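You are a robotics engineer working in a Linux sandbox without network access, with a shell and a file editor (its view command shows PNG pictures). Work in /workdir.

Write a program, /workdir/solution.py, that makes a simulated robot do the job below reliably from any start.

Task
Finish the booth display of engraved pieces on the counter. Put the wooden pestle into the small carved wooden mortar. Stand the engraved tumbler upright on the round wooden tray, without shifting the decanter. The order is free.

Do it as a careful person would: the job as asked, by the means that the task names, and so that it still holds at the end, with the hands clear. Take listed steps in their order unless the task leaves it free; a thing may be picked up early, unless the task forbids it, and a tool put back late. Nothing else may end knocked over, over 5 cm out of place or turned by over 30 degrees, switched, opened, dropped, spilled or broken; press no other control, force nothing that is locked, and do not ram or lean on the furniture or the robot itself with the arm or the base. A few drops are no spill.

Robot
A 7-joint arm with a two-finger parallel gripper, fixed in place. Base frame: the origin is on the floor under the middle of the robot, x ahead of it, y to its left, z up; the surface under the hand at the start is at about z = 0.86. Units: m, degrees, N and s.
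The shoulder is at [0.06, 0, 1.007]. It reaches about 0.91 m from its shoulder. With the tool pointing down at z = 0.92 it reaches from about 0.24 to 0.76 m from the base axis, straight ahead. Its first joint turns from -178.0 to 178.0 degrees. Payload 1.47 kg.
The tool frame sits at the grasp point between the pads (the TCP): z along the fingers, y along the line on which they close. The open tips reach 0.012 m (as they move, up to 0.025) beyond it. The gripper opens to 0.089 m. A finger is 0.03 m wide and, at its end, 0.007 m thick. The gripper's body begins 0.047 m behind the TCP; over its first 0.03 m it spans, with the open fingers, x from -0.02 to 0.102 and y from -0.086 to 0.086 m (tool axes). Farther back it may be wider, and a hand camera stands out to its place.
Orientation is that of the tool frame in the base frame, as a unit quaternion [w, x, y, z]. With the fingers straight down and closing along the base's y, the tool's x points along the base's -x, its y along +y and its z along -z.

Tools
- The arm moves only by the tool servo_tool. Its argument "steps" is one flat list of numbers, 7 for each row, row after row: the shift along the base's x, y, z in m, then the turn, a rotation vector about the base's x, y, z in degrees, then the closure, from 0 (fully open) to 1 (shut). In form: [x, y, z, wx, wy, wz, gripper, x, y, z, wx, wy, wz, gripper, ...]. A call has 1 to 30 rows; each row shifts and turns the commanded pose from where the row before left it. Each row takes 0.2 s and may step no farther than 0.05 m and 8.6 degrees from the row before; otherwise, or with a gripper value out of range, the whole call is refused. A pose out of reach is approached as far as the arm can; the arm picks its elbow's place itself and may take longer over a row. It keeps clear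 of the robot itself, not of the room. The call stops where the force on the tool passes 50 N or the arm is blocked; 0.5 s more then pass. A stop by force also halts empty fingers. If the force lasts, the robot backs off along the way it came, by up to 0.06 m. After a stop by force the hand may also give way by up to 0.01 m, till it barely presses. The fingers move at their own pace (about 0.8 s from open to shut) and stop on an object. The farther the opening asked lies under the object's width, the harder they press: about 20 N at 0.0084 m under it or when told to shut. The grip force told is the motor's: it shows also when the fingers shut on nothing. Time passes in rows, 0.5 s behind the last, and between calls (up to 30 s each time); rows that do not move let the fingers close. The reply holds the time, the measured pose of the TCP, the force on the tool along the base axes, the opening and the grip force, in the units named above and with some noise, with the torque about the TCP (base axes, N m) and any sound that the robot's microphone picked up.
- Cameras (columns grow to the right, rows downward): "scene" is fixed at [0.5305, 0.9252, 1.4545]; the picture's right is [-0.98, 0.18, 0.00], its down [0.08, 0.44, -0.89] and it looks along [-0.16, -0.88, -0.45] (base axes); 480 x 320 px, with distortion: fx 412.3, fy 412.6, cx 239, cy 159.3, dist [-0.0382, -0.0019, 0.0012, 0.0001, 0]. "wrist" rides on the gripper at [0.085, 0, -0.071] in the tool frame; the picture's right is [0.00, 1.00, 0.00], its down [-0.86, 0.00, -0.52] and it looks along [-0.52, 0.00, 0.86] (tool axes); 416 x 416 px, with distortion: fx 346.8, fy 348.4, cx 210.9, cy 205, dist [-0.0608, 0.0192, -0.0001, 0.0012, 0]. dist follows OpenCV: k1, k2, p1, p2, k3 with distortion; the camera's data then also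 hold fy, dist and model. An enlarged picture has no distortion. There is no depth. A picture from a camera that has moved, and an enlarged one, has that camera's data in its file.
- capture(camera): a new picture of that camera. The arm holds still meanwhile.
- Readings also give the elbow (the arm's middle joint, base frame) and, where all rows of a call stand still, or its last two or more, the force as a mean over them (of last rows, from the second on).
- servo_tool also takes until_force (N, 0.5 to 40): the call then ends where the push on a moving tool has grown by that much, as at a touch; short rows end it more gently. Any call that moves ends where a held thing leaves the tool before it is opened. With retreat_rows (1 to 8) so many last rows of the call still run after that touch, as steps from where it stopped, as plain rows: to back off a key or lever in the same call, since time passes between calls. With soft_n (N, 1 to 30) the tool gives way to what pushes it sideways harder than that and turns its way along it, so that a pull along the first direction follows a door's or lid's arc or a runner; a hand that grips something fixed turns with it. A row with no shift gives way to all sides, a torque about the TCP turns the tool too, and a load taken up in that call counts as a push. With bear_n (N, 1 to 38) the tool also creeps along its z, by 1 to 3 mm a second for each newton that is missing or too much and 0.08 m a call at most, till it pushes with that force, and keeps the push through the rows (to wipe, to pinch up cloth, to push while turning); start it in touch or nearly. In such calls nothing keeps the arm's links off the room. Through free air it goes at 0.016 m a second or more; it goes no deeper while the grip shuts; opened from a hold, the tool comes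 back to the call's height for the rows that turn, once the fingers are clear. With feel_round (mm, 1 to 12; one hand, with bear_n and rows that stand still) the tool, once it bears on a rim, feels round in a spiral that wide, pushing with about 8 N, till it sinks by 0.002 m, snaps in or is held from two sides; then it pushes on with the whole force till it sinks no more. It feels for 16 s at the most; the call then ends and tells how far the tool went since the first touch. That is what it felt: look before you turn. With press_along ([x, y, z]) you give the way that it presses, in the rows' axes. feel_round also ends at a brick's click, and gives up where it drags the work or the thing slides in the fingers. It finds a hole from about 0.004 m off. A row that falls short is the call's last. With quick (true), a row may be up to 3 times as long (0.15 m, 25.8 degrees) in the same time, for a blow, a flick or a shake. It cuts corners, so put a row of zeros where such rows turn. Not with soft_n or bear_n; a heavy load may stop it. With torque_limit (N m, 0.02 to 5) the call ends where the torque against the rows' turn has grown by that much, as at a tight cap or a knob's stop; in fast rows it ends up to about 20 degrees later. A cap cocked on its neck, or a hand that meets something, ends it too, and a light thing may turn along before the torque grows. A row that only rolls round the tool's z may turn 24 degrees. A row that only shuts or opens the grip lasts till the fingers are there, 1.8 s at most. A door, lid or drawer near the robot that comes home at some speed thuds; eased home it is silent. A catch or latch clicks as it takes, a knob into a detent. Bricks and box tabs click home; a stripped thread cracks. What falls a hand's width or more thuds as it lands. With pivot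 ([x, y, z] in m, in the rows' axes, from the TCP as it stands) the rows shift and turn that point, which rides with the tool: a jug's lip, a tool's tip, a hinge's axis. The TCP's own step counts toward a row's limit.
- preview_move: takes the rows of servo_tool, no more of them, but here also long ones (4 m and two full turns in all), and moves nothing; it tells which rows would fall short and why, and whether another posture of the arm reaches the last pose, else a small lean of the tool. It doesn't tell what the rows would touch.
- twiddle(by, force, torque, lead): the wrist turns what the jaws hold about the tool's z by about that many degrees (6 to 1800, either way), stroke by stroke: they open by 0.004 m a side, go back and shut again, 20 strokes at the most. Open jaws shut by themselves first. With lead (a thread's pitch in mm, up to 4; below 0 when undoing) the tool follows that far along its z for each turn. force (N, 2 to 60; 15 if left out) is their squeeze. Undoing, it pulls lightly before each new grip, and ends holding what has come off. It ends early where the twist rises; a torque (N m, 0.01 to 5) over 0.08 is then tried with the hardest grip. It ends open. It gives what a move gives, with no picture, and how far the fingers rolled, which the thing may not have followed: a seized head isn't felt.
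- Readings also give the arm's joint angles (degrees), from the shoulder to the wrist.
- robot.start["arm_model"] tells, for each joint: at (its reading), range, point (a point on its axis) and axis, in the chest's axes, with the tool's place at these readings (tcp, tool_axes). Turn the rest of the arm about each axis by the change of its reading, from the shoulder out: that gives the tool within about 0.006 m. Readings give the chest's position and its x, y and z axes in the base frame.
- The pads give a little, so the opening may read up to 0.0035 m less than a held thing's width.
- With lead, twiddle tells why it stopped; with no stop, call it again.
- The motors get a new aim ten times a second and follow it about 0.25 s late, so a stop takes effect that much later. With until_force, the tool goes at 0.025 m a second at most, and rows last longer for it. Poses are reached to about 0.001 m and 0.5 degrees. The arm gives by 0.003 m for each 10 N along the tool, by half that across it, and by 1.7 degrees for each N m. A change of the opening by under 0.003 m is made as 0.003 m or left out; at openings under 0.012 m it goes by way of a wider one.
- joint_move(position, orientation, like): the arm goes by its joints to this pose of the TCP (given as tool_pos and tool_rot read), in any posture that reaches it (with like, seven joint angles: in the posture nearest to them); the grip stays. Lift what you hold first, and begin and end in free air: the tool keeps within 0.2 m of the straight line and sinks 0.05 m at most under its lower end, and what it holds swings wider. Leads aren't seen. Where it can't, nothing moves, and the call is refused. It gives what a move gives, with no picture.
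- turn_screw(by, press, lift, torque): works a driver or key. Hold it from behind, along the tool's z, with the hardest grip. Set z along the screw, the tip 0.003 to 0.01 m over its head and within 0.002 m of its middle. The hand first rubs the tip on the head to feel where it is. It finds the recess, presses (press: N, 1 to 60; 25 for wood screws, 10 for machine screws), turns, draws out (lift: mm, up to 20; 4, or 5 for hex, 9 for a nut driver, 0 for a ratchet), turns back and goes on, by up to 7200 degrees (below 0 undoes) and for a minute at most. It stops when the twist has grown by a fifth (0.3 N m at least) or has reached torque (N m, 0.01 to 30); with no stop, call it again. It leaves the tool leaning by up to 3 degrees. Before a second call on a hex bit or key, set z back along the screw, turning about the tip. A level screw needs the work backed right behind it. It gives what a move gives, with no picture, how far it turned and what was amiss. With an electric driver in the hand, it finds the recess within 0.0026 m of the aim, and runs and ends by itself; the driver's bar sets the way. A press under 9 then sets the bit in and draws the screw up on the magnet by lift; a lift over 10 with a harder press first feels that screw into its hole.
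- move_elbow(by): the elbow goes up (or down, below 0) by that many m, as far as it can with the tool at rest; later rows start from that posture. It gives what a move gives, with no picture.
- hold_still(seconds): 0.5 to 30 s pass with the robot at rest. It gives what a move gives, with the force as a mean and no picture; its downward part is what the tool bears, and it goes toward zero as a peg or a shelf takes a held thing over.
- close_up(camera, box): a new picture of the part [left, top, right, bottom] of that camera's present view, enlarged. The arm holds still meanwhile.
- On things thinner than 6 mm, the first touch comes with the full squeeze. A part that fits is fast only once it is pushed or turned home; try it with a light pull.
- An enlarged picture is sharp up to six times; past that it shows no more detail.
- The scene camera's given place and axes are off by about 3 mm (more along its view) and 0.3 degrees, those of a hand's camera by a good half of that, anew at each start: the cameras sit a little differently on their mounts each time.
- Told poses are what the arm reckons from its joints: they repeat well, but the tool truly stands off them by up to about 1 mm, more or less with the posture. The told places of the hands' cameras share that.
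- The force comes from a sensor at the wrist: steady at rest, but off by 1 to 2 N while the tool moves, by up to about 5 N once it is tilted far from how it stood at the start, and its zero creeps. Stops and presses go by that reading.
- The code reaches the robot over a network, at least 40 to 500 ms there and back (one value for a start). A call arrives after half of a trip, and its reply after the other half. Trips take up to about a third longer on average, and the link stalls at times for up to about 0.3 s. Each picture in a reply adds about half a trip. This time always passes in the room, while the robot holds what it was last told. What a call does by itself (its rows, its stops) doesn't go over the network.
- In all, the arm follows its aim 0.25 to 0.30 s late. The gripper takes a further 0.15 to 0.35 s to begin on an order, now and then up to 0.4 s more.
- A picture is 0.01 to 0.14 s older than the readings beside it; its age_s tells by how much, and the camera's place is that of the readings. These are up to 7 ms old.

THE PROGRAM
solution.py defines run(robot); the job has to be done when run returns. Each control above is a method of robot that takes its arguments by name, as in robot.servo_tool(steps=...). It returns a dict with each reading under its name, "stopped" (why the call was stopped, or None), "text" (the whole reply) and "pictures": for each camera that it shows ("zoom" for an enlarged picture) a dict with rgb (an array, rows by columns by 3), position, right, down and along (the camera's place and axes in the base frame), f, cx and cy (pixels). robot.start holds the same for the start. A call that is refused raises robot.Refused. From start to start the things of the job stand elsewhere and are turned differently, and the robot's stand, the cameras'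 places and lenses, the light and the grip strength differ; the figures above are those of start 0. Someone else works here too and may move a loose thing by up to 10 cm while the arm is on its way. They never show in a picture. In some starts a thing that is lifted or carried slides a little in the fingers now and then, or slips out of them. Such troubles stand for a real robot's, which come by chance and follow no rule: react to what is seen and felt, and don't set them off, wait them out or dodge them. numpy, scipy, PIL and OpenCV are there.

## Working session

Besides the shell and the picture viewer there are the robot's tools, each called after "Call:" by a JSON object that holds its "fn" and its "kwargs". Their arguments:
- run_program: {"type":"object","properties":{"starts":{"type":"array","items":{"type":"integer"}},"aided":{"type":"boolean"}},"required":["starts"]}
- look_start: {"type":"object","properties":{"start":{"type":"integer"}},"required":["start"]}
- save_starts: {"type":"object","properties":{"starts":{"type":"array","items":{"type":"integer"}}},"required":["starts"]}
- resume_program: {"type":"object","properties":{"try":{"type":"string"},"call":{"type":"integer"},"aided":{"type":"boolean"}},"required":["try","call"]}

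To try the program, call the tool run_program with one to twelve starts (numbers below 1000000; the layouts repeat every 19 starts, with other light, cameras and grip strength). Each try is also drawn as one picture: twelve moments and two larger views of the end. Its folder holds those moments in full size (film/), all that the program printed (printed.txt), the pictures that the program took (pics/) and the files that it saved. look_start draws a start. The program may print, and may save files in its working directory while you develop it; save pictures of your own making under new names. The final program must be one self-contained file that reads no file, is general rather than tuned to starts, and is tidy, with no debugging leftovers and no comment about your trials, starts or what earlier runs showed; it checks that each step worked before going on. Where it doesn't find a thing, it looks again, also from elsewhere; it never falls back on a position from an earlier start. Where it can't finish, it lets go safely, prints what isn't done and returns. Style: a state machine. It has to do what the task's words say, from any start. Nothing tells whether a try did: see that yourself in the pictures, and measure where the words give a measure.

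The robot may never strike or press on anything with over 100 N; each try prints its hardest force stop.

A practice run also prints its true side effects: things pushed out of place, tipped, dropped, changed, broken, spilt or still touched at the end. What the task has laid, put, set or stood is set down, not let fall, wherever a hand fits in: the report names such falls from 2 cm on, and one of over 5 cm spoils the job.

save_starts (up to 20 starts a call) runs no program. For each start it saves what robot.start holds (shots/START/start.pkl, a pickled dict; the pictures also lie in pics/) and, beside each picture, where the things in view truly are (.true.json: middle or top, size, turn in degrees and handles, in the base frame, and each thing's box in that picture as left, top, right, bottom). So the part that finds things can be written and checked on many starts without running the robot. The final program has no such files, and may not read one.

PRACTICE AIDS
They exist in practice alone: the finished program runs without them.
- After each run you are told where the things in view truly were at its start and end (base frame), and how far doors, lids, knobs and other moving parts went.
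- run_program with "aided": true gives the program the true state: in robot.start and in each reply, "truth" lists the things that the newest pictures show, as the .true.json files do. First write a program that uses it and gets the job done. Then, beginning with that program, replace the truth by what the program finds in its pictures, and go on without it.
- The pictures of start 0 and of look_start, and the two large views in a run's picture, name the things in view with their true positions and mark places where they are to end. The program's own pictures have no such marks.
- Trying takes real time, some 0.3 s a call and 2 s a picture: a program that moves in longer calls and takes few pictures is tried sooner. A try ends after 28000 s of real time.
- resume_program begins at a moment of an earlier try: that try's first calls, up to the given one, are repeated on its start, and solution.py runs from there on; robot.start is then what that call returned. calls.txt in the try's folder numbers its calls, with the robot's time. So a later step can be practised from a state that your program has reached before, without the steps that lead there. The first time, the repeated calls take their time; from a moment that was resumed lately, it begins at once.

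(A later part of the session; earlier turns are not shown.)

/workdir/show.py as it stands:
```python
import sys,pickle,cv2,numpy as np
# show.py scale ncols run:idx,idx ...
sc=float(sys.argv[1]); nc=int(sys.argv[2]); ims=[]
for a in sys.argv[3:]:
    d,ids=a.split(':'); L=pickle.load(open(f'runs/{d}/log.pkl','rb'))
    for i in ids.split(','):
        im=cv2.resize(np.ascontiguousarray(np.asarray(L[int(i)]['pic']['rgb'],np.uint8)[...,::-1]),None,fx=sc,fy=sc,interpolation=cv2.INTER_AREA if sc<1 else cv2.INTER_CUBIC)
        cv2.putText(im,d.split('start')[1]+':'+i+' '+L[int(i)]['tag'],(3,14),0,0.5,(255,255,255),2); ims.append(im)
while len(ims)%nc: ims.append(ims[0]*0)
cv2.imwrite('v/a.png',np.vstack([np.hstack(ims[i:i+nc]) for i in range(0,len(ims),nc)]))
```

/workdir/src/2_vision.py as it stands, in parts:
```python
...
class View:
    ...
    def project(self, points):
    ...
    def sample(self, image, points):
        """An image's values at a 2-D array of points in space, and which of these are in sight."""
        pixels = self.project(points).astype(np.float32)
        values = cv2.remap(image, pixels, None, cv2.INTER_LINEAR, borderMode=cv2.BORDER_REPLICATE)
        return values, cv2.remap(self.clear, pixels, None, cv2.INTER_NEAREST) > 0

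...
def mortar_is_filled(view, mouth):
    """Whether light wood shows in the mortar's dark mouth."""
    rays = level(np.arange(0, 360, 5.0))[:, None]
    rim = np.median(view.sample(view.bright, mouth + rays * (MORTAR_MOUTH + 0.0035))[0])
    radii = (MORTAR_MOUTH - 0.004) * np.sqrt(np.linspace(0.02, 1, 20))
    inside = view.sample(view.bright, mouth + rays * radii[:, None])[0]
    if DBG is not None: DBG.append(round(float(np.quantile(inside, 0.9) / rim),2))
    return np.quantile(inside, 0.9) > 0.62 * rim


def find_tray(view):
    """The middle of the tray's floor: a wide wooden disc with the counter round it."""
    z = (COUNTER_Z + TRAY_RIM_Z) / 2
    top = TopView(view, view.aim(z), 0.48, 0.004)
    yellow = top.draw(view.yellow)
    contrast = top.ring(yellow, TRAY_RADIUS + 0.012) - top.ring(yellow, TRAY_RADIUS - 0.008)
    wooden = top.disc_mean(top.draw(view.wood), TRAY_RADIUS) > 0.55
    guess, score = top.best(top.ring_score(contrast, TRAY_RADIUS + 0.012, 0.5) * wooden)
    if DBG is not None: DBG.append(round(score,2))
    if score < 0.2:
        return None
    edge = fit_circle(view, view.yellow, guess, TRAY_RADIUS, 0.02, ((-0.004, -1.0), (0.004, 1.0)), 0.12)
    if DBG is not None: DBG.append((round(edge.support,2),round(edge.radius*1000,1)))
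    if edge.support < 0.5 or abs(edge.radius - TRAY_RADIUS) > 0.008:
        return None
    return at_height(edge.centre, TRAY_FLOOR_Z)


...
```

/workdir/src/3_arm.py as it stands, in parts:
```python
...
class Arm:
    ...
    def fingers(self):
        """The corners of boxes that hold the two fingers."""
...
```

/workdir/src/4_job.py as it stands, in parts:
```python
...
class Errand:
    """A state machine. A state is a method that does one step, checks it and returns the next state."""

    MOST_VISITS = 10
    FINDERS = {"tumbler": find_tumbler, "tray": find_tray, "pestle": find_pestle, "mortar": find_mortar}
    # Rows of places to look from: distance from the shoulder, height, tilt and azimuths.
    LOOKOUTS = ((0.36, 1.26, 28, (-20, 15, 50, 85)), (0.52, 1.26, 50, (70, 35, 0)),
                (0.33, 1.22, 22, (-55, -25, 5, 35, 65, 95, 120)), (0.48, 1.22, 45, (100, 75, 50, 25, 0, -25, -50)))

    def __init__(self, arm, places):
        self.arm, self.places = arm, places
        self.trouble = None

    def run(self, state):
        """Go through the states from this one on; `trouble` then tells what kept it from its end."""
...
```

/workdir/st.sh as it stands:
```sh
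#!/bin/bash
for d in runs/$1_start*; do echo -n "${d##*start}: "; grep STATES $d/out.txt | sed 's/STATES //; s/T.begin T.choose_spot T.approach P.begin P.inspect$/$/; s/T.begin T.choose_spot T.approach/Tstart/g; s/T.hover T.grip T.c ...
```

```bash
cd /workdir && ./st.sh 016 | cut -c1-250; cat > marg.py <<'E'
import sys,glob,re,numpy as np
from collections import defaultdict
for d in sorted(sum([glob.glob(f'runs/{b}_*') for b in sys.argv[1:]],[])):
    st=None; o=defaultdict(list)
    for l in open(d+'/out.txt'):
        if re.match(r'^[TP]\.',l): st=l.strip()
        elif l.strip().startswith('dbg'):
            try: o[st].append(eval(l.strip()[4:].replace('np.float64','').replace('np.float32','')))
            except Exception as e: pass
    held=[max(x[0]) for k in('T.grip','T.carry') for x in o[k]]
    fm=[y for x in o['P.face_mortar'] for y in x]
    print(d[-3:],'tray',[x[:2] for x in o['T.choose_spot']][:1],'held',min(held),'fill',[x[-1] for x in o['P.inspect']],'mort',min([x[0][0] for x in o['P.inspect']]+[y[0] for y in fm if isinstance(y,tuple) and len(y)==2]),'pes',[x[:2] for x in o['P.approach']],[x[0] for x in o['P.hover']],'hp',[y[1] for y in fm if isinstance(y,tuple) and len(y)==3])
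E
python3 marg.py 016 | cut -c1-220
```

```text
100: Tstart TRIP Pstart PAIM PUT $
101: Tstart TRIP Pstart PAIM PUT $
102: Tstart TRIP Pstart PAIM PUT $
103: Tstart TRIP Pstart PAIM PUT $
104: Tstart TRIP Pstart PAIM PUT $
105: Tstart TRIP TRIP Pstart PAIM PUT $
106: Tstart TRIP Pstart PAIM PUT $
107: Tstart T.hover T.approach TRIP Pstart PAIM PUT $
108: Tstart TRIP Pstart PAIM PUT $
109: Tstart TRIP TRIP Pstart PAIM PUT $
110: Tstart TRIP Pstart PAIM PUT $
111: Tstart TRIP Pstart PAIM PUT $
100 tray [[0.77, (0.96, 168.1)]] held 1.0 fill [0.51, 1.14, 1.13] mort 1.0 pes [[0.65, 1.0]] [0.51, 0.54] hp [0.59]
101 tray [[0.67, (0.96, 169.3)]] held 1.0 fill [0.5, 1.16, 1.17] mort 1.0 pes [[0.53, 1.0]] [0.56, 0.56] hp [0.6]
102 tray [[0.73, (0.97, 166.1)]] held 0.94 fill [0.54, 1.21, 1.22] mort 1.0 pes [[0.52, 1.0]] [0.54, 0.52] hp [0.53]
103 tray [[0.71, (0.96, 167.9)]] held 1.0 fill [0.51, 1.16, 1.16] mort 1.0 pes [[0.52, 1.0]] [0.51, 0.52] hp [0.54]
104 tray [[0.77, (0.97, 166.4)]] held 1.0 fill [0.52, 1.15, 1.15] mort 1.0 pes [[0.52, 1.0]] [0.51, 0.49] hp [0.6]
105 tray [[0.73, (0.97, 167.3)]] held 0.97 fill [0.5, 1.17, 1.17] mort 1.0 pes [[0.65, 1.0]] [0.52, 0.53] hp [0.56]
106 tray [[0.77, (0.98, 167.6)]] held 0.9 fill [0.51, 1.13, 1.14] mort 1.0 pes [[0.56, 1.0]] [0.51, 0.53] hp [0.56, 0.58]
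107 tray [[0.71, (0.97, 168.1)]] held 0.88 fill [0.5, 1.14, 1.13] mort 1.0 pes [[0.62, 0.99]] [0.51, 0.53] hp [0.55]
108 tray [[0.8, (0.97, 166.6)]] held 0.98 fill [0.55, 1.15, 1.13] mort 1.0 pes [[0.46, 1.0]] [0.51, 0.5] hp [0.58]
109 tray [[0.76, (0.97, 165.5)]] held 0.98 fill [0.52, 1.15, 1.15] mort 1.0 pes [[0.49, 0.99]] [0.54, 0.49] hp [0.59]
110 tray [[0.75, (0.96, 167.7)]] held 1.0 fill [0.51, 1.16, 1.15] mort 1.0 pes [[0.61, 1.0]] [0.55, 0.54] hp [0.58]
111 tray [[0.76, (0.98, 167.9)]] held 0.97 fill [0.49, 1.11, 1.12] mort 1.0 pes [[0.58, 1.0]] [0.55, 0.52] hp [0.54, 0.56]
```

```bash
cd /workdir && python3 - <<'E'
import glob,re,numpy as np
fill=[];tr=[]
for d in sorted(glob.glob('runs/009*')+glob.glob('runs/01*')):
    st=None
    for l in open(d+'/out.txt'):
        if re.match(r'^[TP]\.',l): st=l.strip()
        elif l.strip().startswith('dbg'):
            try: x=eval(l.strip()[4:].replace('np.float64','').replace('np.float32',''))
            except Exception: continue
            if st=='P.inspect' and isinstance(x[-1],float): fill.append((x[-1],d[5:]))
            if st=='T.choose_spot' and len(x)>1: tr.append(x[1][1])
fill.sort(); print(len(fill),[f for f in fill if 0.555<f[0]<1.1], fill[0],fill[-1]); print(len(tr),np.percentile(tr,[0,5,50,95,100]))
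E
awk '/^[TP]\./{printf "%s ", $1} /^    [0-9]/{t=$1} /^   ->/{printf "%s| ", t}' runs/016_start100/out.txt; echo;  grep -c look runs/016_start100/out.txt; sed -n 1,50p runs/016_start100/out.txt | cut -c1-140 | sed 's/np.float..//g'
```

```text
154 [] (0.47, '014_start26') (1.24, '014_start22')
148 [165.5 166.4 167.9 168.7 169.4]
T.begin 25.8| T.choose_spot 28.4| T.approach 34.0| T.hover 37.1| T.grip 44.5| T.carry 76.6| T.set_down 81.1| T.release 85.0| T.inspect 85.0| P.begin 148.3| P.inspect 150.8| P.approach 155.6| P.choose_grasp 162.4| P.hover 168.0| P.grip 174.3| P.carry 183.5| P.face_mortar 186.5| P.insert 199.2| P.release 203.7| P.inspect 207.4| T.begin 207.4| T.choose_spot 211.3| T.approach 214.6| P.begin 214.6| P.inspect 219.0| 
49
    0.0 [0.3588, 0.2925, 1.1874] -180 0 F [0.0, 0.0, 0.0] w 0.0887 0.1 [  44   -7    0   88    0   99 -136] 
T.begin
    3.6 [0.3983, -0.123, 1.2596] -20 28 F [-0.2, -0.1, 0.3] w 0.0887 0.2 [-19 -36  -1 111  -1  78   1] 
    look 0
      dbg [0.01, 0.0, 0.64, 0.06]
    7.6 [0.4076, 0.0925, 1.2604] 15 28 F [0.6, -0.4, -0.1] w 0.0887 0.0 [ -4 -37  10 110  10  79  -9] 
    look 1
      dbg [0.28, 0.0, 0.6, 0.03]
    11.6 [0.2908, 0.2768, 1.2596] 50 28 F [0.0, 0.3, 0.4] w 0.0887 0.0 [ 14 -40  18 109  21  82 -18] 
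    look 2
      dbg [0.64, 0.0, 1.0, [(0.224, 0.27), (0.221, 0.02)], 0.0]
    15.5 [0.0914, 0.358, 1.2606] 85 28 F [0.1, -0.2, 0.0] w 0.0887 0.1 [ 30 -45  25 108  32  87 -26] 
    look 3
      dbg [0.0, 0.0]
    18.6 [0.2385, 0.4885, 1.2601] 70 50 F [-0.2, 0.0, -0.1] w 0.0887 0.0 [ 17 -31  38 112  38  46 -26] 
    look 4
      dbg [0.0, 0.0]
    22.2 [0.4855, 0.2988, 1.2599] 35 50 F [-0.1, 0.0, 0.3] w 0.0887 0.1 [ -4 -27  30 114  27  41 -18] 
    look 5
      dbg [0.0, 0.18]
    25.8 [0.5804, -0.0003, 1.2602] -0 50 F [0.1, 0.0, 0.1] w 0.0887 0.1 [-24 -24  19 114  16  39 -11] 
    look 6
      dbg [0.63, (1.0, 167.7), 0.32]
   -> {'tumbler': array([0.3803, 0.0572, 0.9614]), 'tray': array([ 0.7485, -0.0986,  0.872 ]), 'pestle': (array([0.2887, 0.2719, 0.872 ]), 0
T.choose_spot
    28.4 [0.5499, -0.0707, 1.2] -8 55 F [-0.1, -0.3, 0.2] w 0.0887 0.0 [-23 -31  14 134  19  22 -14] 
    look 7
      dbg [0.77, (0.96, 168.1), (0.025, 744)]
   -> {'tumbler': array([0.3803, 0.0572, 0.9614]), 'tray': array([ 0.7493, -0.097 ,  0.872 ]), 'pestle': (array([0.2887, 0.2719, 0.872 ]), 0
T.approach
    32.8 [0.3809, 0.0576, 1.1398] 76 35 F [0.1, -0.1, 0.5] w 0.0887 0.0 [ 13 -38 -18 128  23  81 -80] 
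    34.0 [0.3805, 0.0568, 1.1197] 76 35 F [0.2, 0.0, 0.3] w 0.0887 0.0 [ 12 -38 -19 131  23  79 -82] 
    look 8
   -> {'tumbler': array([0.377 , 0.0573, 0.9593]), 'tray': array([ 0.7493, -0.097 ,  0.872 ]), 'pestle': (array([0.2887, 0.2719, 0.872 ]), 0
T.hover
    37.1 [0.3768, 0.0576, 0.994] 77 35 F [0.4, -0.4, 0.2] w 0.0887 0.0 [ 12 -38 -21 150  25  62 -93] 
    look 9
   -> {'tumbler': array([0.377 , 0.0575, 0.9589]), 'tray': array([ 0.7493, -0.097 ,  0.872 ]), 'pestle': (array([0.2887, 0.2719, 0.872 ]), 0
T.grip
    41.5 [0.3764, 0.0581, 0.9348] 77 35 F [0.2, -0.2, 0.4] w 0.0887 0.0 [  14  -33  -24  157   28   53 -100] 
    look 10
      dbg [[1.0, 0.98, 0.58, 0.49, 0.38]]
    44.5 [0.3772, 0.0574, 0.9357] 77 35 F [2.5, -0.6, 2.9] w 0.0725 27.9 [  14  -33  -24  157   28   53 -100] 
    look 11
      dbg [[1.0, 1.0, 0.61, 0.51, 0.34]]
   -> {'tumbler': array([0.377 , 0.0575, 0.9589]), 'tray': array([ 0.7493, -0.097 ,  0.872 ]), 'pestle': (array([0.2887, 0.2719, 0.872 ]), 0
T.carry
    47.1 [0.3764, 0.0582, 0.9528] 77 35 F [0.2, -0.2, -2.8] w 0.0725 27.3 [ 13 -34 -22 155  28  56 -98] 
    look 12
      dbg [[1.0, 1.0, 0.6, 0.46, 0.35]]
```

```bash
cd /workdir && awk '/^P.begin/{f=1} /^P.inspect/{f=0} f' runs/016_start100/out.txt | grep -E "dbg|^    [0-9]" | cut -c1-52 | paste - - | sed 's/np.float..//g' | cut -c1-100; python3 show.py 0.8 4 016_start100:1,5,6,7
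```

```text
    87.2 [0.694, -0.0895, 1.0402] -9 35 F [0.2, 0.0,	    89.0 [0.6045, -0.0774, 1.1397] -8 35 F [0.2
    91.4 [0.3983, -0.1226, 1.2597] -20 28 F [0.2, 0.	    93.6 [0.3985, -0.1227, 1.2598] -20 28 F [0.
      dbg [0.07]	    96.7 [0.407, 0.0924, 1.2596] 15 28 F [0.7, 0.1, 
      dbg [0.08]	    99.8 [0.2912, 0.2768, 1.2602] 50 28 F [0.4, -0.6
      dbg [0.0]	    102.8 [0.0923, 0.3584, 1.2606] 85 28 F [0.8, 0.1
      dbg [0.0]	    105.9 [0.2374, 0.488, 1.26] 70 50 F [0.2, -0.4, 
      dbg [0.0]	    109.4 [0.486, 0.2988, 1.2605] 35 50 F [0.4, -0.3
      dbg [0.2]	    112.9 [0.58, -0.0, 1.2595] -0 50 F [0.8, -0.1, 0
      dbg [0.27]	    117.6 [0.249, -0.2704, 1.2199] -55 22 F [0.7, 0.
      dbg [0.0]	    120.4 [0.3596, -0.139, 1.2199] -25 22 F [0.0, 0.
      dbg [0.0]	    123.3 [0.3884, 0.0284, 1.2202] 5 22 F [0.3, -0.2
      dbg [0.0]	    126.2 [0.33, 0.1886, 1.2199] 35 22 F [0.5, -0.3,
      dbg [0.0]	    129.1 [0.1999, 0.2997, 1.2204] 65 22 F [0.2, 0.0
      dbg [0.0]	    132.2 [0.0312, 0.3284, 1.219] 95 22 F [0.6, 0.1,
      dbg [0.0]	    135.9 [-0.0614, 0.3058, 1.2198] 112 22 F [0.6, -
      dbg [0.0]	    138.9 [-0.023, 0.4726, 1.2201] 100 45 F [0.6, 0.
      dbg [0.0]	    142.1 [0.184, 0.4639, 1.2203] 75 45 F [0.2, 0.7,
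      dbg [0.0]	    145.2 [0.368, 0.3675, 1.2199] 50 45 F [0.2, 0.0,
      dbg [0.23]	    148.3 [0.4956, 0.2031, 1.2199] 25 45 F [0.6, 0.1
      dbg [0.74, (1.0, 31.7)]	
```

View /workdir/v/a.png

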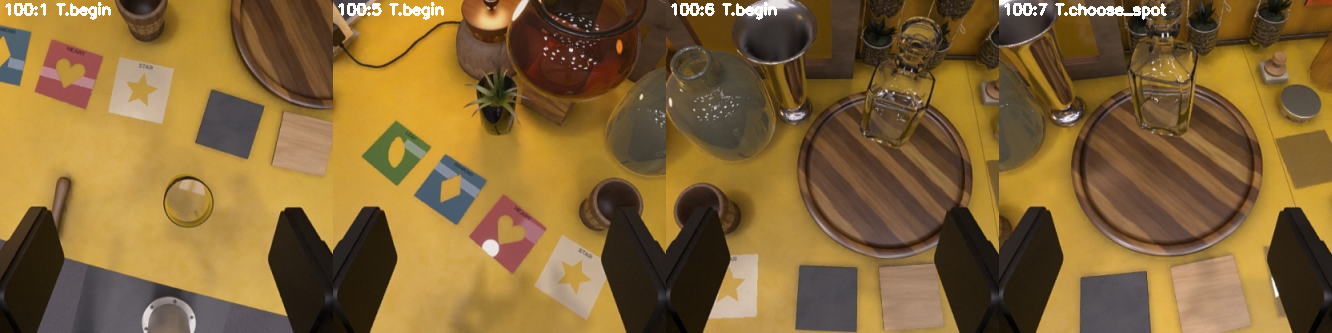

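```bash
cd /workdir && sed -i 's/(0.52, 1.26, 50, (70, 35, 0)),/(0.52, 1.26, 50, (76, 55, 34, 13, -8)),/' src/4_job.py && sed -i 's/> 0.62 \* rim/> 0.75 * rim/; s/abs(edge.radius - TRAY_RADIUS) > 0.008/abs(edge.radius - TRAY_RADIUS) > 0.011/' src/2_vision.py && cat > ev7.py <<'E'
import sys,glob,pickle,numpy as np,time,cv2
from multiprocessing import Pool
cv2.setNumThreads(1)
g={}
exec(open('src/1_head.py').read()+open('src/2_vision.py').read()+open('src/3_arm.py').read(),g)
g['DBG']=[]; g['IMG']=[]
fc=g['fit_circle']; sup=[]
def fc2(*a):
    c=fc(*a); sup.append(round(float(c.support),2)); return c
g['fit_circle']=fc2
def one(f):
    out=[]; L=pickle.load(open(f,'rb'))
    for i,l in enumerate(L):
        t=l['truth'].get('engraved tumbler')
        if l['tag'] not in ('T.begin','T.approach','T.hover','T.inspect') or t is None or t['tilt']>3: continue
        a=g['Arm'].__new__(g['Arm']); a.position=l['p']; a.axes=l['R']; a.opening=l['w']
        v=g['View'](l['pic'],a.fingers()); g['DBG'].clear(); sup.clear()
        c=np.array(t['centre'])+[0,0,.049]
        if v.sample(v.shade,(c+0.04*g['level'](np.arange(0,360,20.)))[None])[1].mean()<0.99: continue
        if l['tag']=='T.begin':
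            if g['gap'](c,g['SHOULDER'])>.6: continue
            p=g['find_tumbler'](v)
        else: p=g['find_tumbler'](v,c,0.15)
        s1=list(sup); sup.clear(); q=g['fit_lip'](v,c)
        out.append((f.split('/')[1],i,l['tag'],g['gap'](c,g['SHOULDER'])>.6,None if p is None else np.linalg.norm(p-c)*1e3,g['DBG'][0],s1,sup[0]))
    return out
if __name__=='__main__':
    R=sum(Pool(2).map(one,sorted(sum([glob.glob('runs/%s*/log.pkl'%q) for q in sys.argv[1:]],[]))),[])
    for k in sorted({r[2:4] for r in R}):
        q=[r for r in R if r[2:4]==k]; f=[r for r in q if r[4] is not None]
        print(k,len(q),'found',len(f),'err',np.percentile([r[4] for r in f],[50,100]).round(1),'score',np.percentile([r[5] for r in q],[0,10,50]).round(2),'support',np.percentile([r[7] for r in q],[0,10,50]).round(2))
    print([(r[0],r[1],r[2],r[5],r[6],r[7]) for r in R if r[4] is None][:25])
E
export OMP_NUM_THREADS=1 OPENBLAS_NUM_THREADS=1; time python3 ev7.py 009 012 013 | sed 's/np.float..//g'
```

```text
('T.approach', False) 37 found 37 err [2.8 3.9] score [0.23 0.25 0.41] support [0.98 1.   1.  ]
('T.approach', True) 32 found 31 err [2.6 5.6] score [0.1  0.16 0.24] support [0.86 0.87 0.93]
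('T.begin', False) 42 found 42 err [3.7 7.3] score [0.15 0.17 0.26] support [0.88 0.96 1.  ]
('T.hover', False) 43 found 41 err [2.4 3.8] score [0.03 0.2  0.29] support [0.88 0.93 0.99]
('T.hover', True) 12 found 11 err [1.8 3.5] score [0.09 0.11 0.22] support [0.89 0.96 0.98]
('T.inspect', False) 8 found 8 err [2.3 4.6] score [0.21 0.21 0.24] support [0.93 0.94 0.99]
('T.inspect', True) 42 found 36 err [  2.4 116.2] score [0.08 0.09 0.19] support [0.9  0.92 0.98]
[('012_start21', 24, 'T.inspect', 0.09, [], 0.99), ('012_start21', 30, 'T.inspect', 0.1, [], 1.0), ('012_start32', 23, 'T.inspect', 0.08, [], 0.98), ('012_start32', 24, 'T.hover', 0.09, [], 1.0), ('012_start37', 22, 'T.inspect', 0.09, [], 0.99), ('012_start37', 28, 'T.inspect', 0.08, [], 1.0), ('013_start31', 23, 'T.hover', 0.03, [], 0.97), ('013_start31', 24, 'T.hover', 0.07, [], 0.99), ('013_start33', 22, 'T.inspect', 0.09, [], 0.98), ('013_start38', 35, 'T.approach', 0.1, [], 0.99)]
real	0m19.117s
user	0m32.822s
sys	0m1.736s
```

```bash
cd /workdir && sed -i "s|    print(\[(r\[0\],r\[1\],r\[2\],r\[5\],r\[6\],r\[7\]) for r in R if r\[4\] is None\]\[:25\])|    print('false',[r for r in R if r[4] is not None and r[4]>10])|" ev7.py && export OMP_NUM_THREADS=1 OPENBLAS_NUM_THREADS=1; python3 ev7.py 009 010 011 012 013 014 015 | sed 's/np.float..//g' | tail -1 | sed 's/), (/\n/g' | cut -c1-120 | head -20
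```

```text
false [('009_start21', 21, 'T.inspect', True, (116.16417925917818), 0.13, [0.8], 1.0
'010_start27', 36, 'T.approach', True, (118.299980979535), 0.13, [0.74], 0.96)]
```

```bash
cd /workdir && cat > k.py <<'E'
import pickle,numpy as np,cv2
g={}
exec(open('src/1_head.py').read()+open('src/2_vision.py').read()+open('src/3_arm.py').read(),g)
g['DBG']=[]; ims=[]
for d,i in (('009_start21',21),('010_start27',36)):
    l=pickle.load(open(f'runs/{d}/log.pkl','rb'))[i]
    a=g['Arm'].__new__(g['Arm']); a.position=l['p']; a.axes=l['R']; a.opening=l['w']
    v=g['View'](l['pic'],a.fingers()); c=np.array(l['truth']['engraved tumbler']['centre'])+[0,0,.049]
    p=g['find_tumbler'](v,c,0.15); print(p,c)
    im=np.ascontiguousarray(np.asarray(l['pic']['rgb'],np.uint8)[...,::-1])
    for q,col in((p,(0,0,255)),(c,(0,255,0))):
        for x in v.project(q+0.0358*g['level'](np.arange(0,360,15.))): cv2.circle(im,tuple(int(k) for k in x),1,col,-1)
    ims.append(im)
cv2.imwrite('v/a.png',np.hstack(ims))
E
python3 k.py
```

```text
[ 0.80330374 -0.15912371  0.94212303] [ 0.692 -0.141  0.97 ]
[0.67381997 0.54123682 0.92599559] [0.587 0.474 0.97 ]
```

View /workdir/v/a.png

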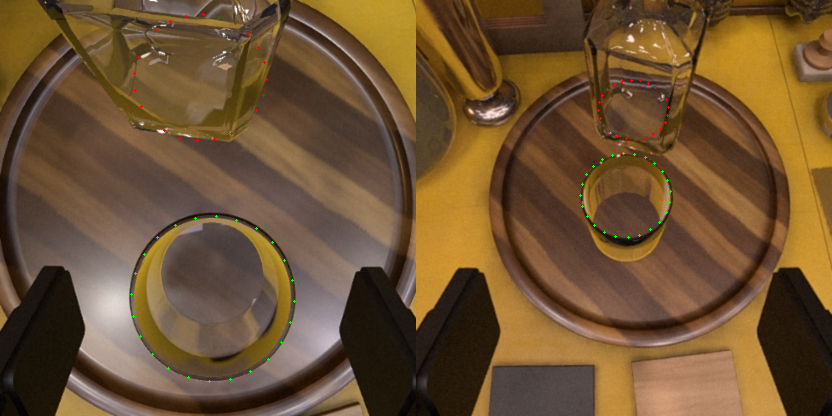

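```bash
cd /workdir && cat build.sh && wc -l src/*.py && cat src/1_head.py src/2_vision.py
```

```text
#!/bin/bash
# ./build.sh [dev]
cd /workdir
if [ "$1" = dev ]; then cat src/1_head.py <(echo) src/2_vision.py <(echo) src/3_arm.py src/4_job.py src/dev.py > solution.py
else cat src/1_head.py <(echo) src/2_vision.py <(echo) src/3_arm.py src/4_job.py | grep -v 'DBG' > solution.py; fi
python3 -m py_compile solution.py
   88 src/1_head.py
  369 src/2_vision.py
  125 src/3_arm.py
  434 src/4_job.py
   54 src/dev.py
   22 src/hook_drop.py
   24 src/hook_rim.py
 1116 total
"""Finish the booth display: the tumbler onto the tray, the pestle into the mortar.

Everything is found with the wrist camera, by fitting the things' shapes to its pictures.
A state machine orders the steps; each state checks its result and names the next one.
Units: m, degrees, N. The tool's attitude is a yaw (the way the camera stands out) and a
tilt (0 with the fingers down, 90 with the fingers level and the camera on top).
"""
from collections import Counter, namedtuple

import cv2
import numpy as np
from scipy.spatial.transform import Rotation

UP = np.array([0.0, 0.0, 1.0])
SHOULDER = np.array([0.06, 0.0, 0.0])
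COUNTER_Z = 0.86
FULL_OPENING = 0.089
PICKING_REACH = 0.66

TUMBLER_RADIUS, TUMBLER_HEIGHT = 0.037, 0.098
TUMBLER_LIP, TUMBLER_MOUTH = 0.0358, 0.0345
TRAY_RADIUS, TRAY_FLOOR_RADIUS = 0.164, 0.132
TRAY_FLOOR_Z, TRAY_RIM_Z = COUNTER_Z + 0.012, COUNTER_Z + 0.022
MORTAR_RADIUS, MORTAR_MOUTH = 0.039, 0.0315
MORTAR_FLOOR_Z, MORTAR_RIM_Z = COUNTER_Z + 0.031, COUNTER_Z + 0.104
PESTLE_RADIUS, PESTLE_HALF = 0.012, 0.061
# The pestle's radius along its shaft, from the handle to the head.
PESTLE_SHAFT = np.array([(-0.050, 0.0117), (-0.040, 0.0116), (-0.030, 0.0109), (-0.020, 0.0102),
                         (-0.010, 0.0099), (0.000, 0.0097), (0.010, 0.0101), (0.020, 0.0107),
                         (0.030, 0.0113), (0.038, 0.0118), (0.046, 0.0120)])
# Its two ends as rounded discs: place along the axis, radius of the flat, radius of the rounding.
PESTLE_ENDS = ((-0.0562, 0.0066, 0.0048), (0.0515, 0.0025, 0.0095))

Pose = namedtuple("Pose", "position yaw tilt")
Pestle = namedtuple("Pestle", "centre head")
Circle = namedtuple("Circle", "centre radius support")


# ---------------------------------------------------------------- geometry

def wrap(angle):
    return (angle + 180.0) % 360.0 - 180.0


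def level(angle):
    """The level unit vector (or vectors) at a bearing."""
    angle = np.radians(angle)
    return np.stack([np.cos(angle), np.sin(angle), np.zeros_like(angle)], -1)


def bearing(vector):
    return float(np.degrees(np.arctan2(vector[1], vector[0])))


def azimuth(point):
    return bearing(point - SHOULDER)


def gap(a, b):
    """The level distance between two points."""
    return float(np.hypot(a[0] - b[0], a[1] - b[1]))


def at_height(point, z):
    return np.array([point[0], point[1], z])


def around_shoulder(distance, angle, z):
    return at_height(SHOULDER + distance * level(angle), z)


def normed(vectors):
    return vectors / np.maximum(np.linalg.norm(vectors, axis=-1, keepdims=True), 1e-9)


def gap_to_segment(points, a, b):
    along, offset = (b - a)[:2], (points - a)[..., :2]
    share = np.clip(offset @ along / max(along @ along, 1e-9), 0, 1)
    return np.linalg.norm(offset - share[..., None] * along, axis=-1)


def attitude(yaw, tilt):
    """The tool's axes, as columns."""
    cos, sin = np.cos(np.radians(tilt)), np.sin(np.radians(tilt))
    x, z = cos * level(yaw) + sin * UP, sin * level(yaw) - cos * UP
    return np.column_stack([x, np.cross(z, x), z])


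# ---------------------------------------------------------------- pictures

class View:
    """One picture with its camera model; `blind` holds the corners of bodies that block it."""

    def __init__(self, picture, blind=()):
        self.rgb = cv2.GaussianBlur(np.asarray(picture["rgb"], np.float32), (0, 0), 0.6)
        self.eye = np.asarray(picture["position"], float)
        self.axes = np.array([picture["right"], picture["down"], picture["along"]], float)
        self.focal = np.array([picture["f"], picture.get("fy", picture["f"])], float)
        self.middle = np.array([picture["cx"], picture["cy"]], float)
        self.dist = np.asarray(picture.get("dist", np.zeros(5)), float)
        self.clear = np.ones(self.rgb.shape[:2], np.uint8)
        for corners in blind:
            hull = cv2.convexHull(np.round(self.project(corners)).astype(np.int32))
            cv2.fillConvexPoly(self.clear, hull, 0)
        red, green, blue = np.moveaxis(self.rgb, -1, 0)
        # Brightness and yellowness are told relative to the counter's own.
        counter = (green - blue > 0.33 * red) & (green > 0.68 * red) & (red > 0.6 * np.percentile(red, 95))
        if counter.mean() < 0.02:
            counter = red >= np.percentile(red, 95)
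        self.bright = (red + green + 10) / np.median((red + green + 10)[counter])
        self.shade = np.log(self.bright)
        self.yellow = (green - blue) / max(float(np.median((green - blue)[counter])), 30.0)
        self.wood = ((self.yellow < 0.5) & (self.bright < 0.85) & (green > 0.55 * red)
                     & (green < 0.9 * red) & (blue < 0.94 * green)).astype(np.float32)

    def project(self, points):
        local = (points - self.eye) @ self.axes.T
        depth = np.maximum(local[..., 2], 1e-3)
        x, y = (np.clip(local[..., i] / depth, -1.5, 1.5) for i in (0, 1))
        k1, k2, p1, p2, k3 = self.dist
        r2 = x * x + y * y
        gain = 1 + r2 * (k1 + r2 * (k2 + r2 * k3))
        u = x * gain + 2 * p1 * x * y + p2 * (r2 + 2 * x * x)
        v = y * gain + 2 * p2 * x * y + p1 * (r2 + 2 * y * y)
        return np.stack([u, v], -1) * self.focal + self.middle

    def sample(self, image, points):
        """An image's values at a 2-D array of points in space, and which of these are in sight."""
        pixels = self.project(points).astype(np.float32)
        values = cv2.remap(image, pixels, None, cv2.INTER_LINEAR, borderMode=cv2.BORDER_REPLICATE)
        return values, cv2.remap(self.clear, pixels, None, cv2.INTER_NEAREST) > 0

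    def aim(self, z):
        """Where the middle of the picture lies at a height."""
        return self.eye + self.axes[2] * (z - self.eye[2]) / min(self.axes[2, 2], -0.3)


class TopView:
    """A picture redrawn as a square map of a level plane; rows run along x, columns along y."""

    def __init__(self, view, middle, half, cell):
        steps = np.arange(-half, half + cell / 2, cell)
        x, y = np.meshgrid(steps, steps, indexing="ij")
        self.view, self.cell = view, cell
        self.points = middle + np.stack([x, y, np.zeros_like(x)], -1)
        self.seen = self.draw(view.shade, with_sight=True)[1].astype(np.float32)

    def draw(self, image, with_sight=False):
        drawn = self.view.sample(image, self.points)
        return drawn if with_sight else drawn[0]

    def ring(self, image, radius, count=32):
        """For each cell, the map's values on a circle round it."""
        shifts = level(np.arange(count) * 360.0 / count) * radius / self.cell
        return np.stack([cv2.warpAffine(image, np.array([[1, 0, -dy], [0, 1, -dx]]), image.shape[::-1])
                         for dx, dy, _ in shifts])

    def ring_score(self, contrast, radius, share):
        """For each cell, the contrast that this share of the circle round it shows at least."""
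        contrast = np.where(self.ring(self.seen, radius, len(contrast)) > 0.99, contrast, 0)
        rank = int((1 - share) * len(contrast))
        return np.partition(contrast, rank, axis=0)[rank]

    def disc_mean(self, image, radius):
        size = 2 * int(radius / self.cell) + 1
        disc = cv2.getStructuringElement(cv2.MORPH_ELLIPSE, (size, size)).astype(np.float32)
        return cv2.filter2D(image * self.seen, -1, disc / disc.sum(), borderType=cv2.BORDER_CONSTANT)

    def best(self, score):
        cell = np.unravel_index(np.argmax(score), score.shape)
        return self.points[cell], float(score[cell])


def fit_circle(view, image, guess, radius, slack, stencil, least):
    """Fit a level circle near a guess to where the image answers a stencil of (radial offset, weight).

    Its support is the share of the part in sight that answers by `least` or more.
    """
    rays, step = level(np.arange(0, 360, 4.0)), slack / 24
    radii = radius + np.arange(-48, 49) * step
    answer, seen = 0, True
    for offset, weight in stencil:
        values, sight = view.sample(image, guess + rays[:, None] * (radii + offset)[:, None])
        answer, seen = answer + weight * values, seen & sight
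    answer = np.where(seen, answer, 0)
    shifts = np.arange(-24, 25, 2)
    trials = np.stack(np.meshgrid(shifts, shifts, np.arange(-12, 13, 2)), -1).reshape(-1, 3)
    terms, rows = rays + UP, np.arange(len(rays))
    columns = np.clip(np.round(48 + trials @ terms.T).astype(int), 0, 96)
    fit = trials[np.argmax(np.sqrt(np.maximum(answer, 0))[rows, columns].sum(1))].astype(float)
    for _ in range(2):
        window = np.clip(np.round(48 + terms @ fit).astype(int)[:, None] + np.arange(-3, 4), 0, 96)
        peaks = window[rows, np.argmax(answer[rows[:, None], window], 1)]
        good = answer[rows, peaks] > least
        if good.sum() < 20:
            return Circle(guess, radius, 0.0)
        fit = np.linalg.lstsq(terms[good], peaks[good] - 48.0, rcond=None)[0]
    centre = guess + at_height(fit, 0) * step
    found = guess + rays[good] * radii[peaks[good], None]
    return Circle(centre, float(np.linalg.norm(found - centre, axis=1).mean()),
                  good.sum() / max(seen[rows, peaks].sum(), 40))


def fit_lip(view, guess, slack=0.008):
    """The middle of the tumbler's lip, a thin dark circle near a guess; its size gives the height."""
    stencil = ((-0.0022, 0.5), (0.0, -1.0), (0.0022, 0.5))
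    lip = fit_circle(view, view.shade, guess, TUMBLER_LIP, slack, stencil, 0.06)
    if lip.support < 0.65:
        return None
    return view.eye + (lip.centre - view.eye) * TUMBLER_LIP / lip.radius


def fit_held_lip(view, guess):
    """The middle of the lip between the fingers, where a guess has it or up to 0.04 m lower."""
    fits = [fit_circle(view, view.yellow, guess - sunk * UP, TUMBLER_MOUTH, 0.006, ((-0.001, 1.0), (0.001, -1.0)), 0.15)
            for sunk in (0.0, 0.01, 0.02, 0.03, 0.04)]
    lip = max(fits, key=lambda fit: fit.support)
    if DBG is not None: DBG.append([round(f.support,2) for f in fits])
    if lip.support < 0.7:
        return None
    return view.eye + (lip.centre - view.eye) * TUMBLER_MOUTH / lip.radius


def find_tumbler(view, near=SHOULDER, within=PICKING_REACH):
    """The middle of the lip of a clear tumbler that stands within some distance of a place."""
    z = COUNTER_Z + TUMBLER_HEIGHT
    top = TopView(view, view.aim(z), min(0.33, 0.9 * (view.eye[2] - z)), 0.0015)
    shade = top.draw(view.shade)
    lines = cv2.dilate(cv2.morphologyEx(shade, cv2.MORPH_BLACKHAT, np.ones((5, 5), np.uint8)),
                       np.ones((2, 2), np.uint8))
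    plain = np.median(top.ring(lines, TUMBLER_LIP + 0.009, 16), 0)
    score = top.ring_score(top.ring(lines, TUMBLER_LIP), TUMBLER_LIP, 0.7) - plain
    see_through = top.disc_mean(top.draw(view.bright), 0.026) > 0.55
    close = np.linalg.norm((top.points - near)[..., :2], axis=-1) < within
    guess, score = top.best(score * see_through * close)
    if DBG is not None: DBG.append(round(score,2))
    return fit_lip(view, guess) if score > 0.1 else None


def fit_mortar(view, guess):
    """The middle of the mortar's mouth near a guess: a dark disc in a lighter rim."""
    mouth = fit_circle(view, view.shade, guess, MORTAR_MOUTH, 0.008, ((-0.0025, -1.0), (0.0025, 1.0)), 0.1)
    if DBG is not None: DBG.append((round(mouth.support,2),round(mouth.radius*1000,1)))
    return mouth.centre if mouth.support > 0.65 and abs(mouth.radius - MORTAR_MOUTH) < 0.003 else None


def find_mortar(view):
    top = TopView(view, view.aim(MORTAR_RIM_Z), min(0.33, view.eye[2] - MORTAR_RIM_Z), 0.002)
    shade = top.draw(view.shade)
    rim = MORTAR_MOUTH + 0.0035
    score = top.ring_score(top.ring(shade, rim) - top.ring(shade, MORTAR_MOUTH - 0.004), rim, 0.7)
    wooden = top.ring(top.draw(view.wood), rim, 16).mean(0) > 0.5
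    hollow = top.disc_mean(top.draw(view.bright), 0.027) < 0.45
    guess, score = top.best(score * wooden * hollow)
    if DBG is not None: DBG.append(round(score,2))
    return fit_mortar(view, guess) if score > 0.36 else None


def mortar_is_filled(view, mouth):
    """Whether light wood shows in the mortar's dark mouth."""
    rays = level(np.arange(0, 360, 5.0))[:, None]
    rim = np.median(view.sample(view.bright, mouth + rays * (MORTAR_MOUTH + 0.0035))[0])
    radii = (MORTAR_MOUTH - 0.004) * np.sqrt(np.linspace(0.02, 1, 20))
    inside = view.sample(view.bright, mouth + rays * radii[:, None])[0]
    if DBG is not None: DBG.append(round(float(np.quantile(inside, 0.9) / rim),2))
    return np.quantile(inside, 0.9) > 0.75 * rim


def find_tray(view):
    """The middle of the tray's floor: a wide wooden disc with the counter round it."""
    z = (COUNTER_Z + TRAY_RIM_Z) / 2
    top = TopView(view, view.aim(z), 0.48, 0.004)
    yellow = top.draw(view.yellow)
    contrast = top.ring(yellow, TRAY_RADIUS + 0.012) - top.ring(yellow, TRAY_RADIUS - 0.008)
    wooden = top.disc_mean(top.draw(view.wood), TRAY_RADIUS) > 0.55
    guess, score = top.best(top.ring_score(contrast, TRAY_RADIUS + 0.012, 0.5) * wooden)
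    if DBG is not None: DBG.append(round(score,2))
    if score < 0.2:
        return None
    edge = fit_circle(view, view.yellow, guess, TRAY_RADIUS, 0.02, ((-0.004, -1.0), (0.004, 1.0)), 0.12)
    if DBG is not None: DBG.append((round(edge.support,2),round(edge.radius*1000,1)))
    if edge.support < 0.5 or abs(edge.radius - TRAY_RADIUS) > 0.011:
        return None
    return at_height(edge.centre, TRAY_FLOOR_Z)


def find_free_spot(view, tray):
    """The place on the tray, near its middle, with room for the tumbler and the hand behind it.

    Bare wood has edges only along its grain; edges across the grain belong to what stands on it.
    """
    top = TopView(view, tray, TRAY_FLOOR_RADIUS, 0.0015)
    from_middle = np.linalg.norm(top.points - tray, axis=-1)
    floor = from_middle < TRAY_FLOOR_RADIUS - 0.006
    slopes = np.stack(np.gradient(cv2.GaussianBlur(top.draw(view.shade), (0, 0), 1.0)), -1)
    ways = level(np.arange(0, 180, 2.0))[:, :2]
    grain = ways[np.argmin(np.abs(slopes[floor] @ ways.T).mean(0))]
    across = cv2.GaussianBlur(np.abs(slopes @ grain), (0, 0), 2.0)
    limit = max(0.025, 3.5 * np.median(across[floor]))
    taken = top.points[floor & ((across > limit) | (top.seen == 0))][::3]
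    if DBG is not None: DBG.append((round(limit,3),len(taken))); IMG.append(np.dstack([across/limit*128*floor,(across>limit)*255*floor,top.draw(view.bright)*255]))
    if len(taken) < 20:
        return None
    outward, best, spot = level(azimuth(tray)), 0.0, None
    for point in top.points[::3, ::3][from_middle[::3, ::3] < 0.065]:
        room = gap_to_segment(taken, point, point - 0.2 * outward).min() - TUMBLER_RADIUS
        merit = min(room, 0.055) - 0.3 * gap(point, tray)
        if room > 0.03 and merit > best:
            best, spot = merit, point
    return spot


def pestle_outline(eye, centres, heads):
    """Points on the outline of pestles seen from `eye`, with outward normals.

    For each pestle: 11 points round the handle's end, 11 round the head, then both flanks.
    """
    centres, heads = centres[:, None], heads[:, None]
    side = normed(np.cross(heads, centres - eye))
    turn = np.radians(np.linspace(10, 170, 11))[:, None]
    points, normals = [], []
    for place, flat, rounding in PESTLE_ENDS:
        end = centres + place * heads
        onward = np.sign(place) * normed(np.cross(end - eye, side))
        normal = np.cos(turn) * side + np.sin(turn) * onward
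        radial = normed(normal - (normal * heads).sum(-1, keepdims=True) * heads)
        points.append(end + flat * radial + rounding * normal)
        normals.append(normal)
    for normal in (side, -side):
        points.append(centres + PESTLE_SHAFT[:, :1] * heads + PESTLE_SHAFT[:, 1:] * normal)
        normals.append(np.repeat(normal, len(PESTLE_SHAFT), 1))
    return np.concatenate(points, 1), np.concatenate(normals, 1)


def across_outline(view, image, centres, heads, pixels):
    """An image's values just outside and just inside those outlines, and which are in sight."""
    points, normals = pestle_outline(view.eye, centres, heads)
    reach = normals * np.linalg.norm(points - view.eye, axis=-1, keepdims=True) * pixels / view.focal[0]
    outside, seen = view.sample(image, points + reach)
    return outside, view.sample(image, points - reach)[0], seen


def colour_contrast(a, b):
    return np.linalg.norm(np.log((a + 8) / (b + 8)), axis=-1)


def offsets(*spans):
    """All combinations of values from -span to span, for spans given as (span, count)."""
    axes = [np.linspace(-span, span, count) for span, count in spans]
    return np.stack(np.meshgrid(*axes), -1).reshape(-1, len(axes))


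def fit_pestle(view, image, guess):
    """Fit the outline of a lying pestle to an image, near a guess; gives the pestle and the outline's contrast."""
    centre, yaw = at_height(guess.centre, COUNTER_Z + PESTLE_RADIUS), bearing(guess.head)
    ray = normed(centre - view.eye)
    for span, turn, pixels in ((0.008, 8.0, 3.0), (0.003, 3.0, 2.0), (0.001, 1.0, 1.2)):
        trials = offsets((span, 9), (span, 9), (turn, 9), (min(span, 0.003), 3))
        centres, yaws = centre + trials[:, :3] * (1, 1, 0) + trials[:, 3:] * ray, yaw + trials[:, 2]
        outside, inside, seen = across_outline(view, image, centres, level(yaws), pixels)
        scores = (np.linalg.norm(np.atleast_3d(outside - inside), axis=-1) * seen).mean(1)
        best = np.argmax(scores)
        centre, yaw = centres[best], yaws[best]
    return Pestle(centre, level(yaw)), float(scores[best])


def handle_marks(view, pestle):
    """How strongly the light engraving shows where this pestle should have its handle."""
    along, aside = np.arange(-0.053, -0.028, 0.0005), np.linspace(-0.009, 0.009, 19)
    points = (pestle.centre + along[None, :, None] * pestle.head
              + aside[:, None, None] * np.cross(UP, pestle.head)
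              + np.sqrt(PESTLE_RADIUS ** 2 - aside ** 2)[:, None, None] * UP)
    shade = cv2.blur(view.sample(view.shade, points)[0], (3, 3))
    return float((shade[:, 12:-12] - np.maximum(shade[:, :-24], shade[:, 24:])).max())


def is_outlined(view, pestle, pixels):
    """Whether nearly all of this pestle's outline shows in the picture, to within so many pixels."""
    outside, inside, seen = across_outline(view, view.rgb, pestle.centre[None], pestle.head[None], pixels)
    if DBG is not None: DBG.insert(0,round(float(np.quantile(colour_contrast(outside, inside) * seen, 0.15)),2))
    return np.quantile(colour_contrast(outside, inside) * seen, 0.15) > 0.28


def find_pestle(view):
    """A pestle that lies on the counter: a wooden bar of its size, the head at the plain, round end."""
    z = COUNTER_Z + PESTLE_RADIUS
    top = TopView(view, view.aim(z), min(0.4, 1.2 * (view.eye[2] - z)), 0.003)
    wood = top.draw(view.wood) * top.seen
    bulky = cv2.morphologyEx(np.maximum(wood, top.draw(view.bright) < 0.3), cv2.MORPH_OPEN,
                             cv2.getStructuringElement(cv2.MORPH_ELLIPSE, (15, 15)))
    slim = wood * (1 - bulky)
    steps = np.arange(-28, 29) * top.cell
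    grid = np.stack([*np.meshgrid(steps, steps, indexing="ij"), np.zeros((57, 57))], -1)
    found = []
    for yaw in range(0, 180, 6):
        along, aside = np.abs(grid @ level(yaw)), np.abs(grid @ level(yaw + 90))
        body = (along < PESTLE_HALF - 0.004) & (aside < 0.008)
        flanks = (along < PESTLE_HALF) & (np.abs(aside - 0.021) < 0.005)
        ends = (np.abs(along - PESTLE_HALF - 0.014) < 0.006) & (aside < 0.008)
        terms = ((slim, body / body.sum() - 0.6 * ends / ends.sum()), (wood, -1.0 * flanks / flanks.sum()))
        centre, score = top.best(sum(cv2.filter2D(image, -1, kernel, borderType=cv2.BORDER_CONSTANT)
                                     for image, kernel in terms))
        found.append((score, yaw, centre))
    score, yaw, centre = max(found, key=lambda entry: entry[0])
    if DBG is not None: DBG.append(round(score,2))
    if score < 0.75:
        return None
    # Yellowness sets it off from the counter whatever the shadows; on anything else all colours are needed.
    for image in (view.yellow, view.rgb):
        fits = [fit_pestle(view, image, Pestle(centre, level(way))) for way in (yaw, yaw + 180)]
        if DBG is not None: DBG.append([(round(c,3),round(handle_marks(view,p),2)) for p,c in fits])
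        pestle = max(fits, key=lambda fit: 3 * np.log(fit[1] + 1e-3) + handle_marks(view, fit[0]))[0]
        if is_outlined(view, pestle, 1.5):
            return pestle
    return None


def refit_pestle(view, known):
    """The lying pestle, if it is still about where it was known to be."""
    for image in (view.yellow, view.rgb):
        pestle = fit_pestle(view, image, known)[0]
        if is_outlined(view, pestle, 4.0):
            return pestle
    return None


def fit_held_pestle(view, position, axes, known):
    """The pestle between the pads, in tool axes, from the outlines of its two ends; None if unclear.

    `known` is how it lay there last; it is taken to have slid or turned no more than the picture demands.
    """
    grip = known.centre - (known.centre @ known.head) * known.head
    slant, beneath = np.arctan2(known.head[2], -known.head[0]), known.head[::-1] * (1, 0, -1)

    def best_of(changes, pixels):
        """Changes are rows of: slide along the axis, slide across it, turn (degrees), shift sideways."""
        angles = slant + np.radians(changes[:, 2])
        heads = np.stack([-np.cos(angles), np.zeros_like(angles), np.sin(angles)], -1)
        centres = (grip + changes[:, 1:2] * beneath + changes[:, 3:] * (0, 1, 0)
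                   + (known.centre @ known.head + changes[:, :1]) * heads)
        outside, inside, _ = across_outline(view, view.rgb, position + centres @ axes.T, heads @ axes.T, pixels)
        contrast = np.minimum(colour_contrast(outside, inside), 0.6)
        scores = np.sqrt(contrast[:, 1:10].mean(1) * contrast[:, 11:22].mean(1))
        scores *= 1 - np.abs(changes) @ (3.0, 10.0, 0.003, 0.0)
        best = np.argmax(scores)
        return changes[best], Pestle(centres[best], heads[best]), float(scores[best])

    def refine(change):
        change = best_of(change + offsets((0.006, 9), (0.002, 5), (3.0, 9), (0.003, 7)), 3.0)[0]
        return best_of(change + offsets((0.002, 5), (0.001, 5), (1.0, 7), (0.0006, 5)), 2.0)

    near = refine(np.zeros(4))
    wide = (0.008, 0.004, 15.0, near[0][3]) + offsets((0.02, 15), (0.01, 9), (30.0, 41), (0.0, 1))
    _, pestle, score = max(near, refine(best_of(wide, 5.0)[0]), key=lambda fit: fit[2])
    if DBG is not None: DBG.append((round(near[2],2),round(score,2),(_*(1000,1000,1,1000)).round(1).tolist()))
    return pestle if score > 0.2 else None
```

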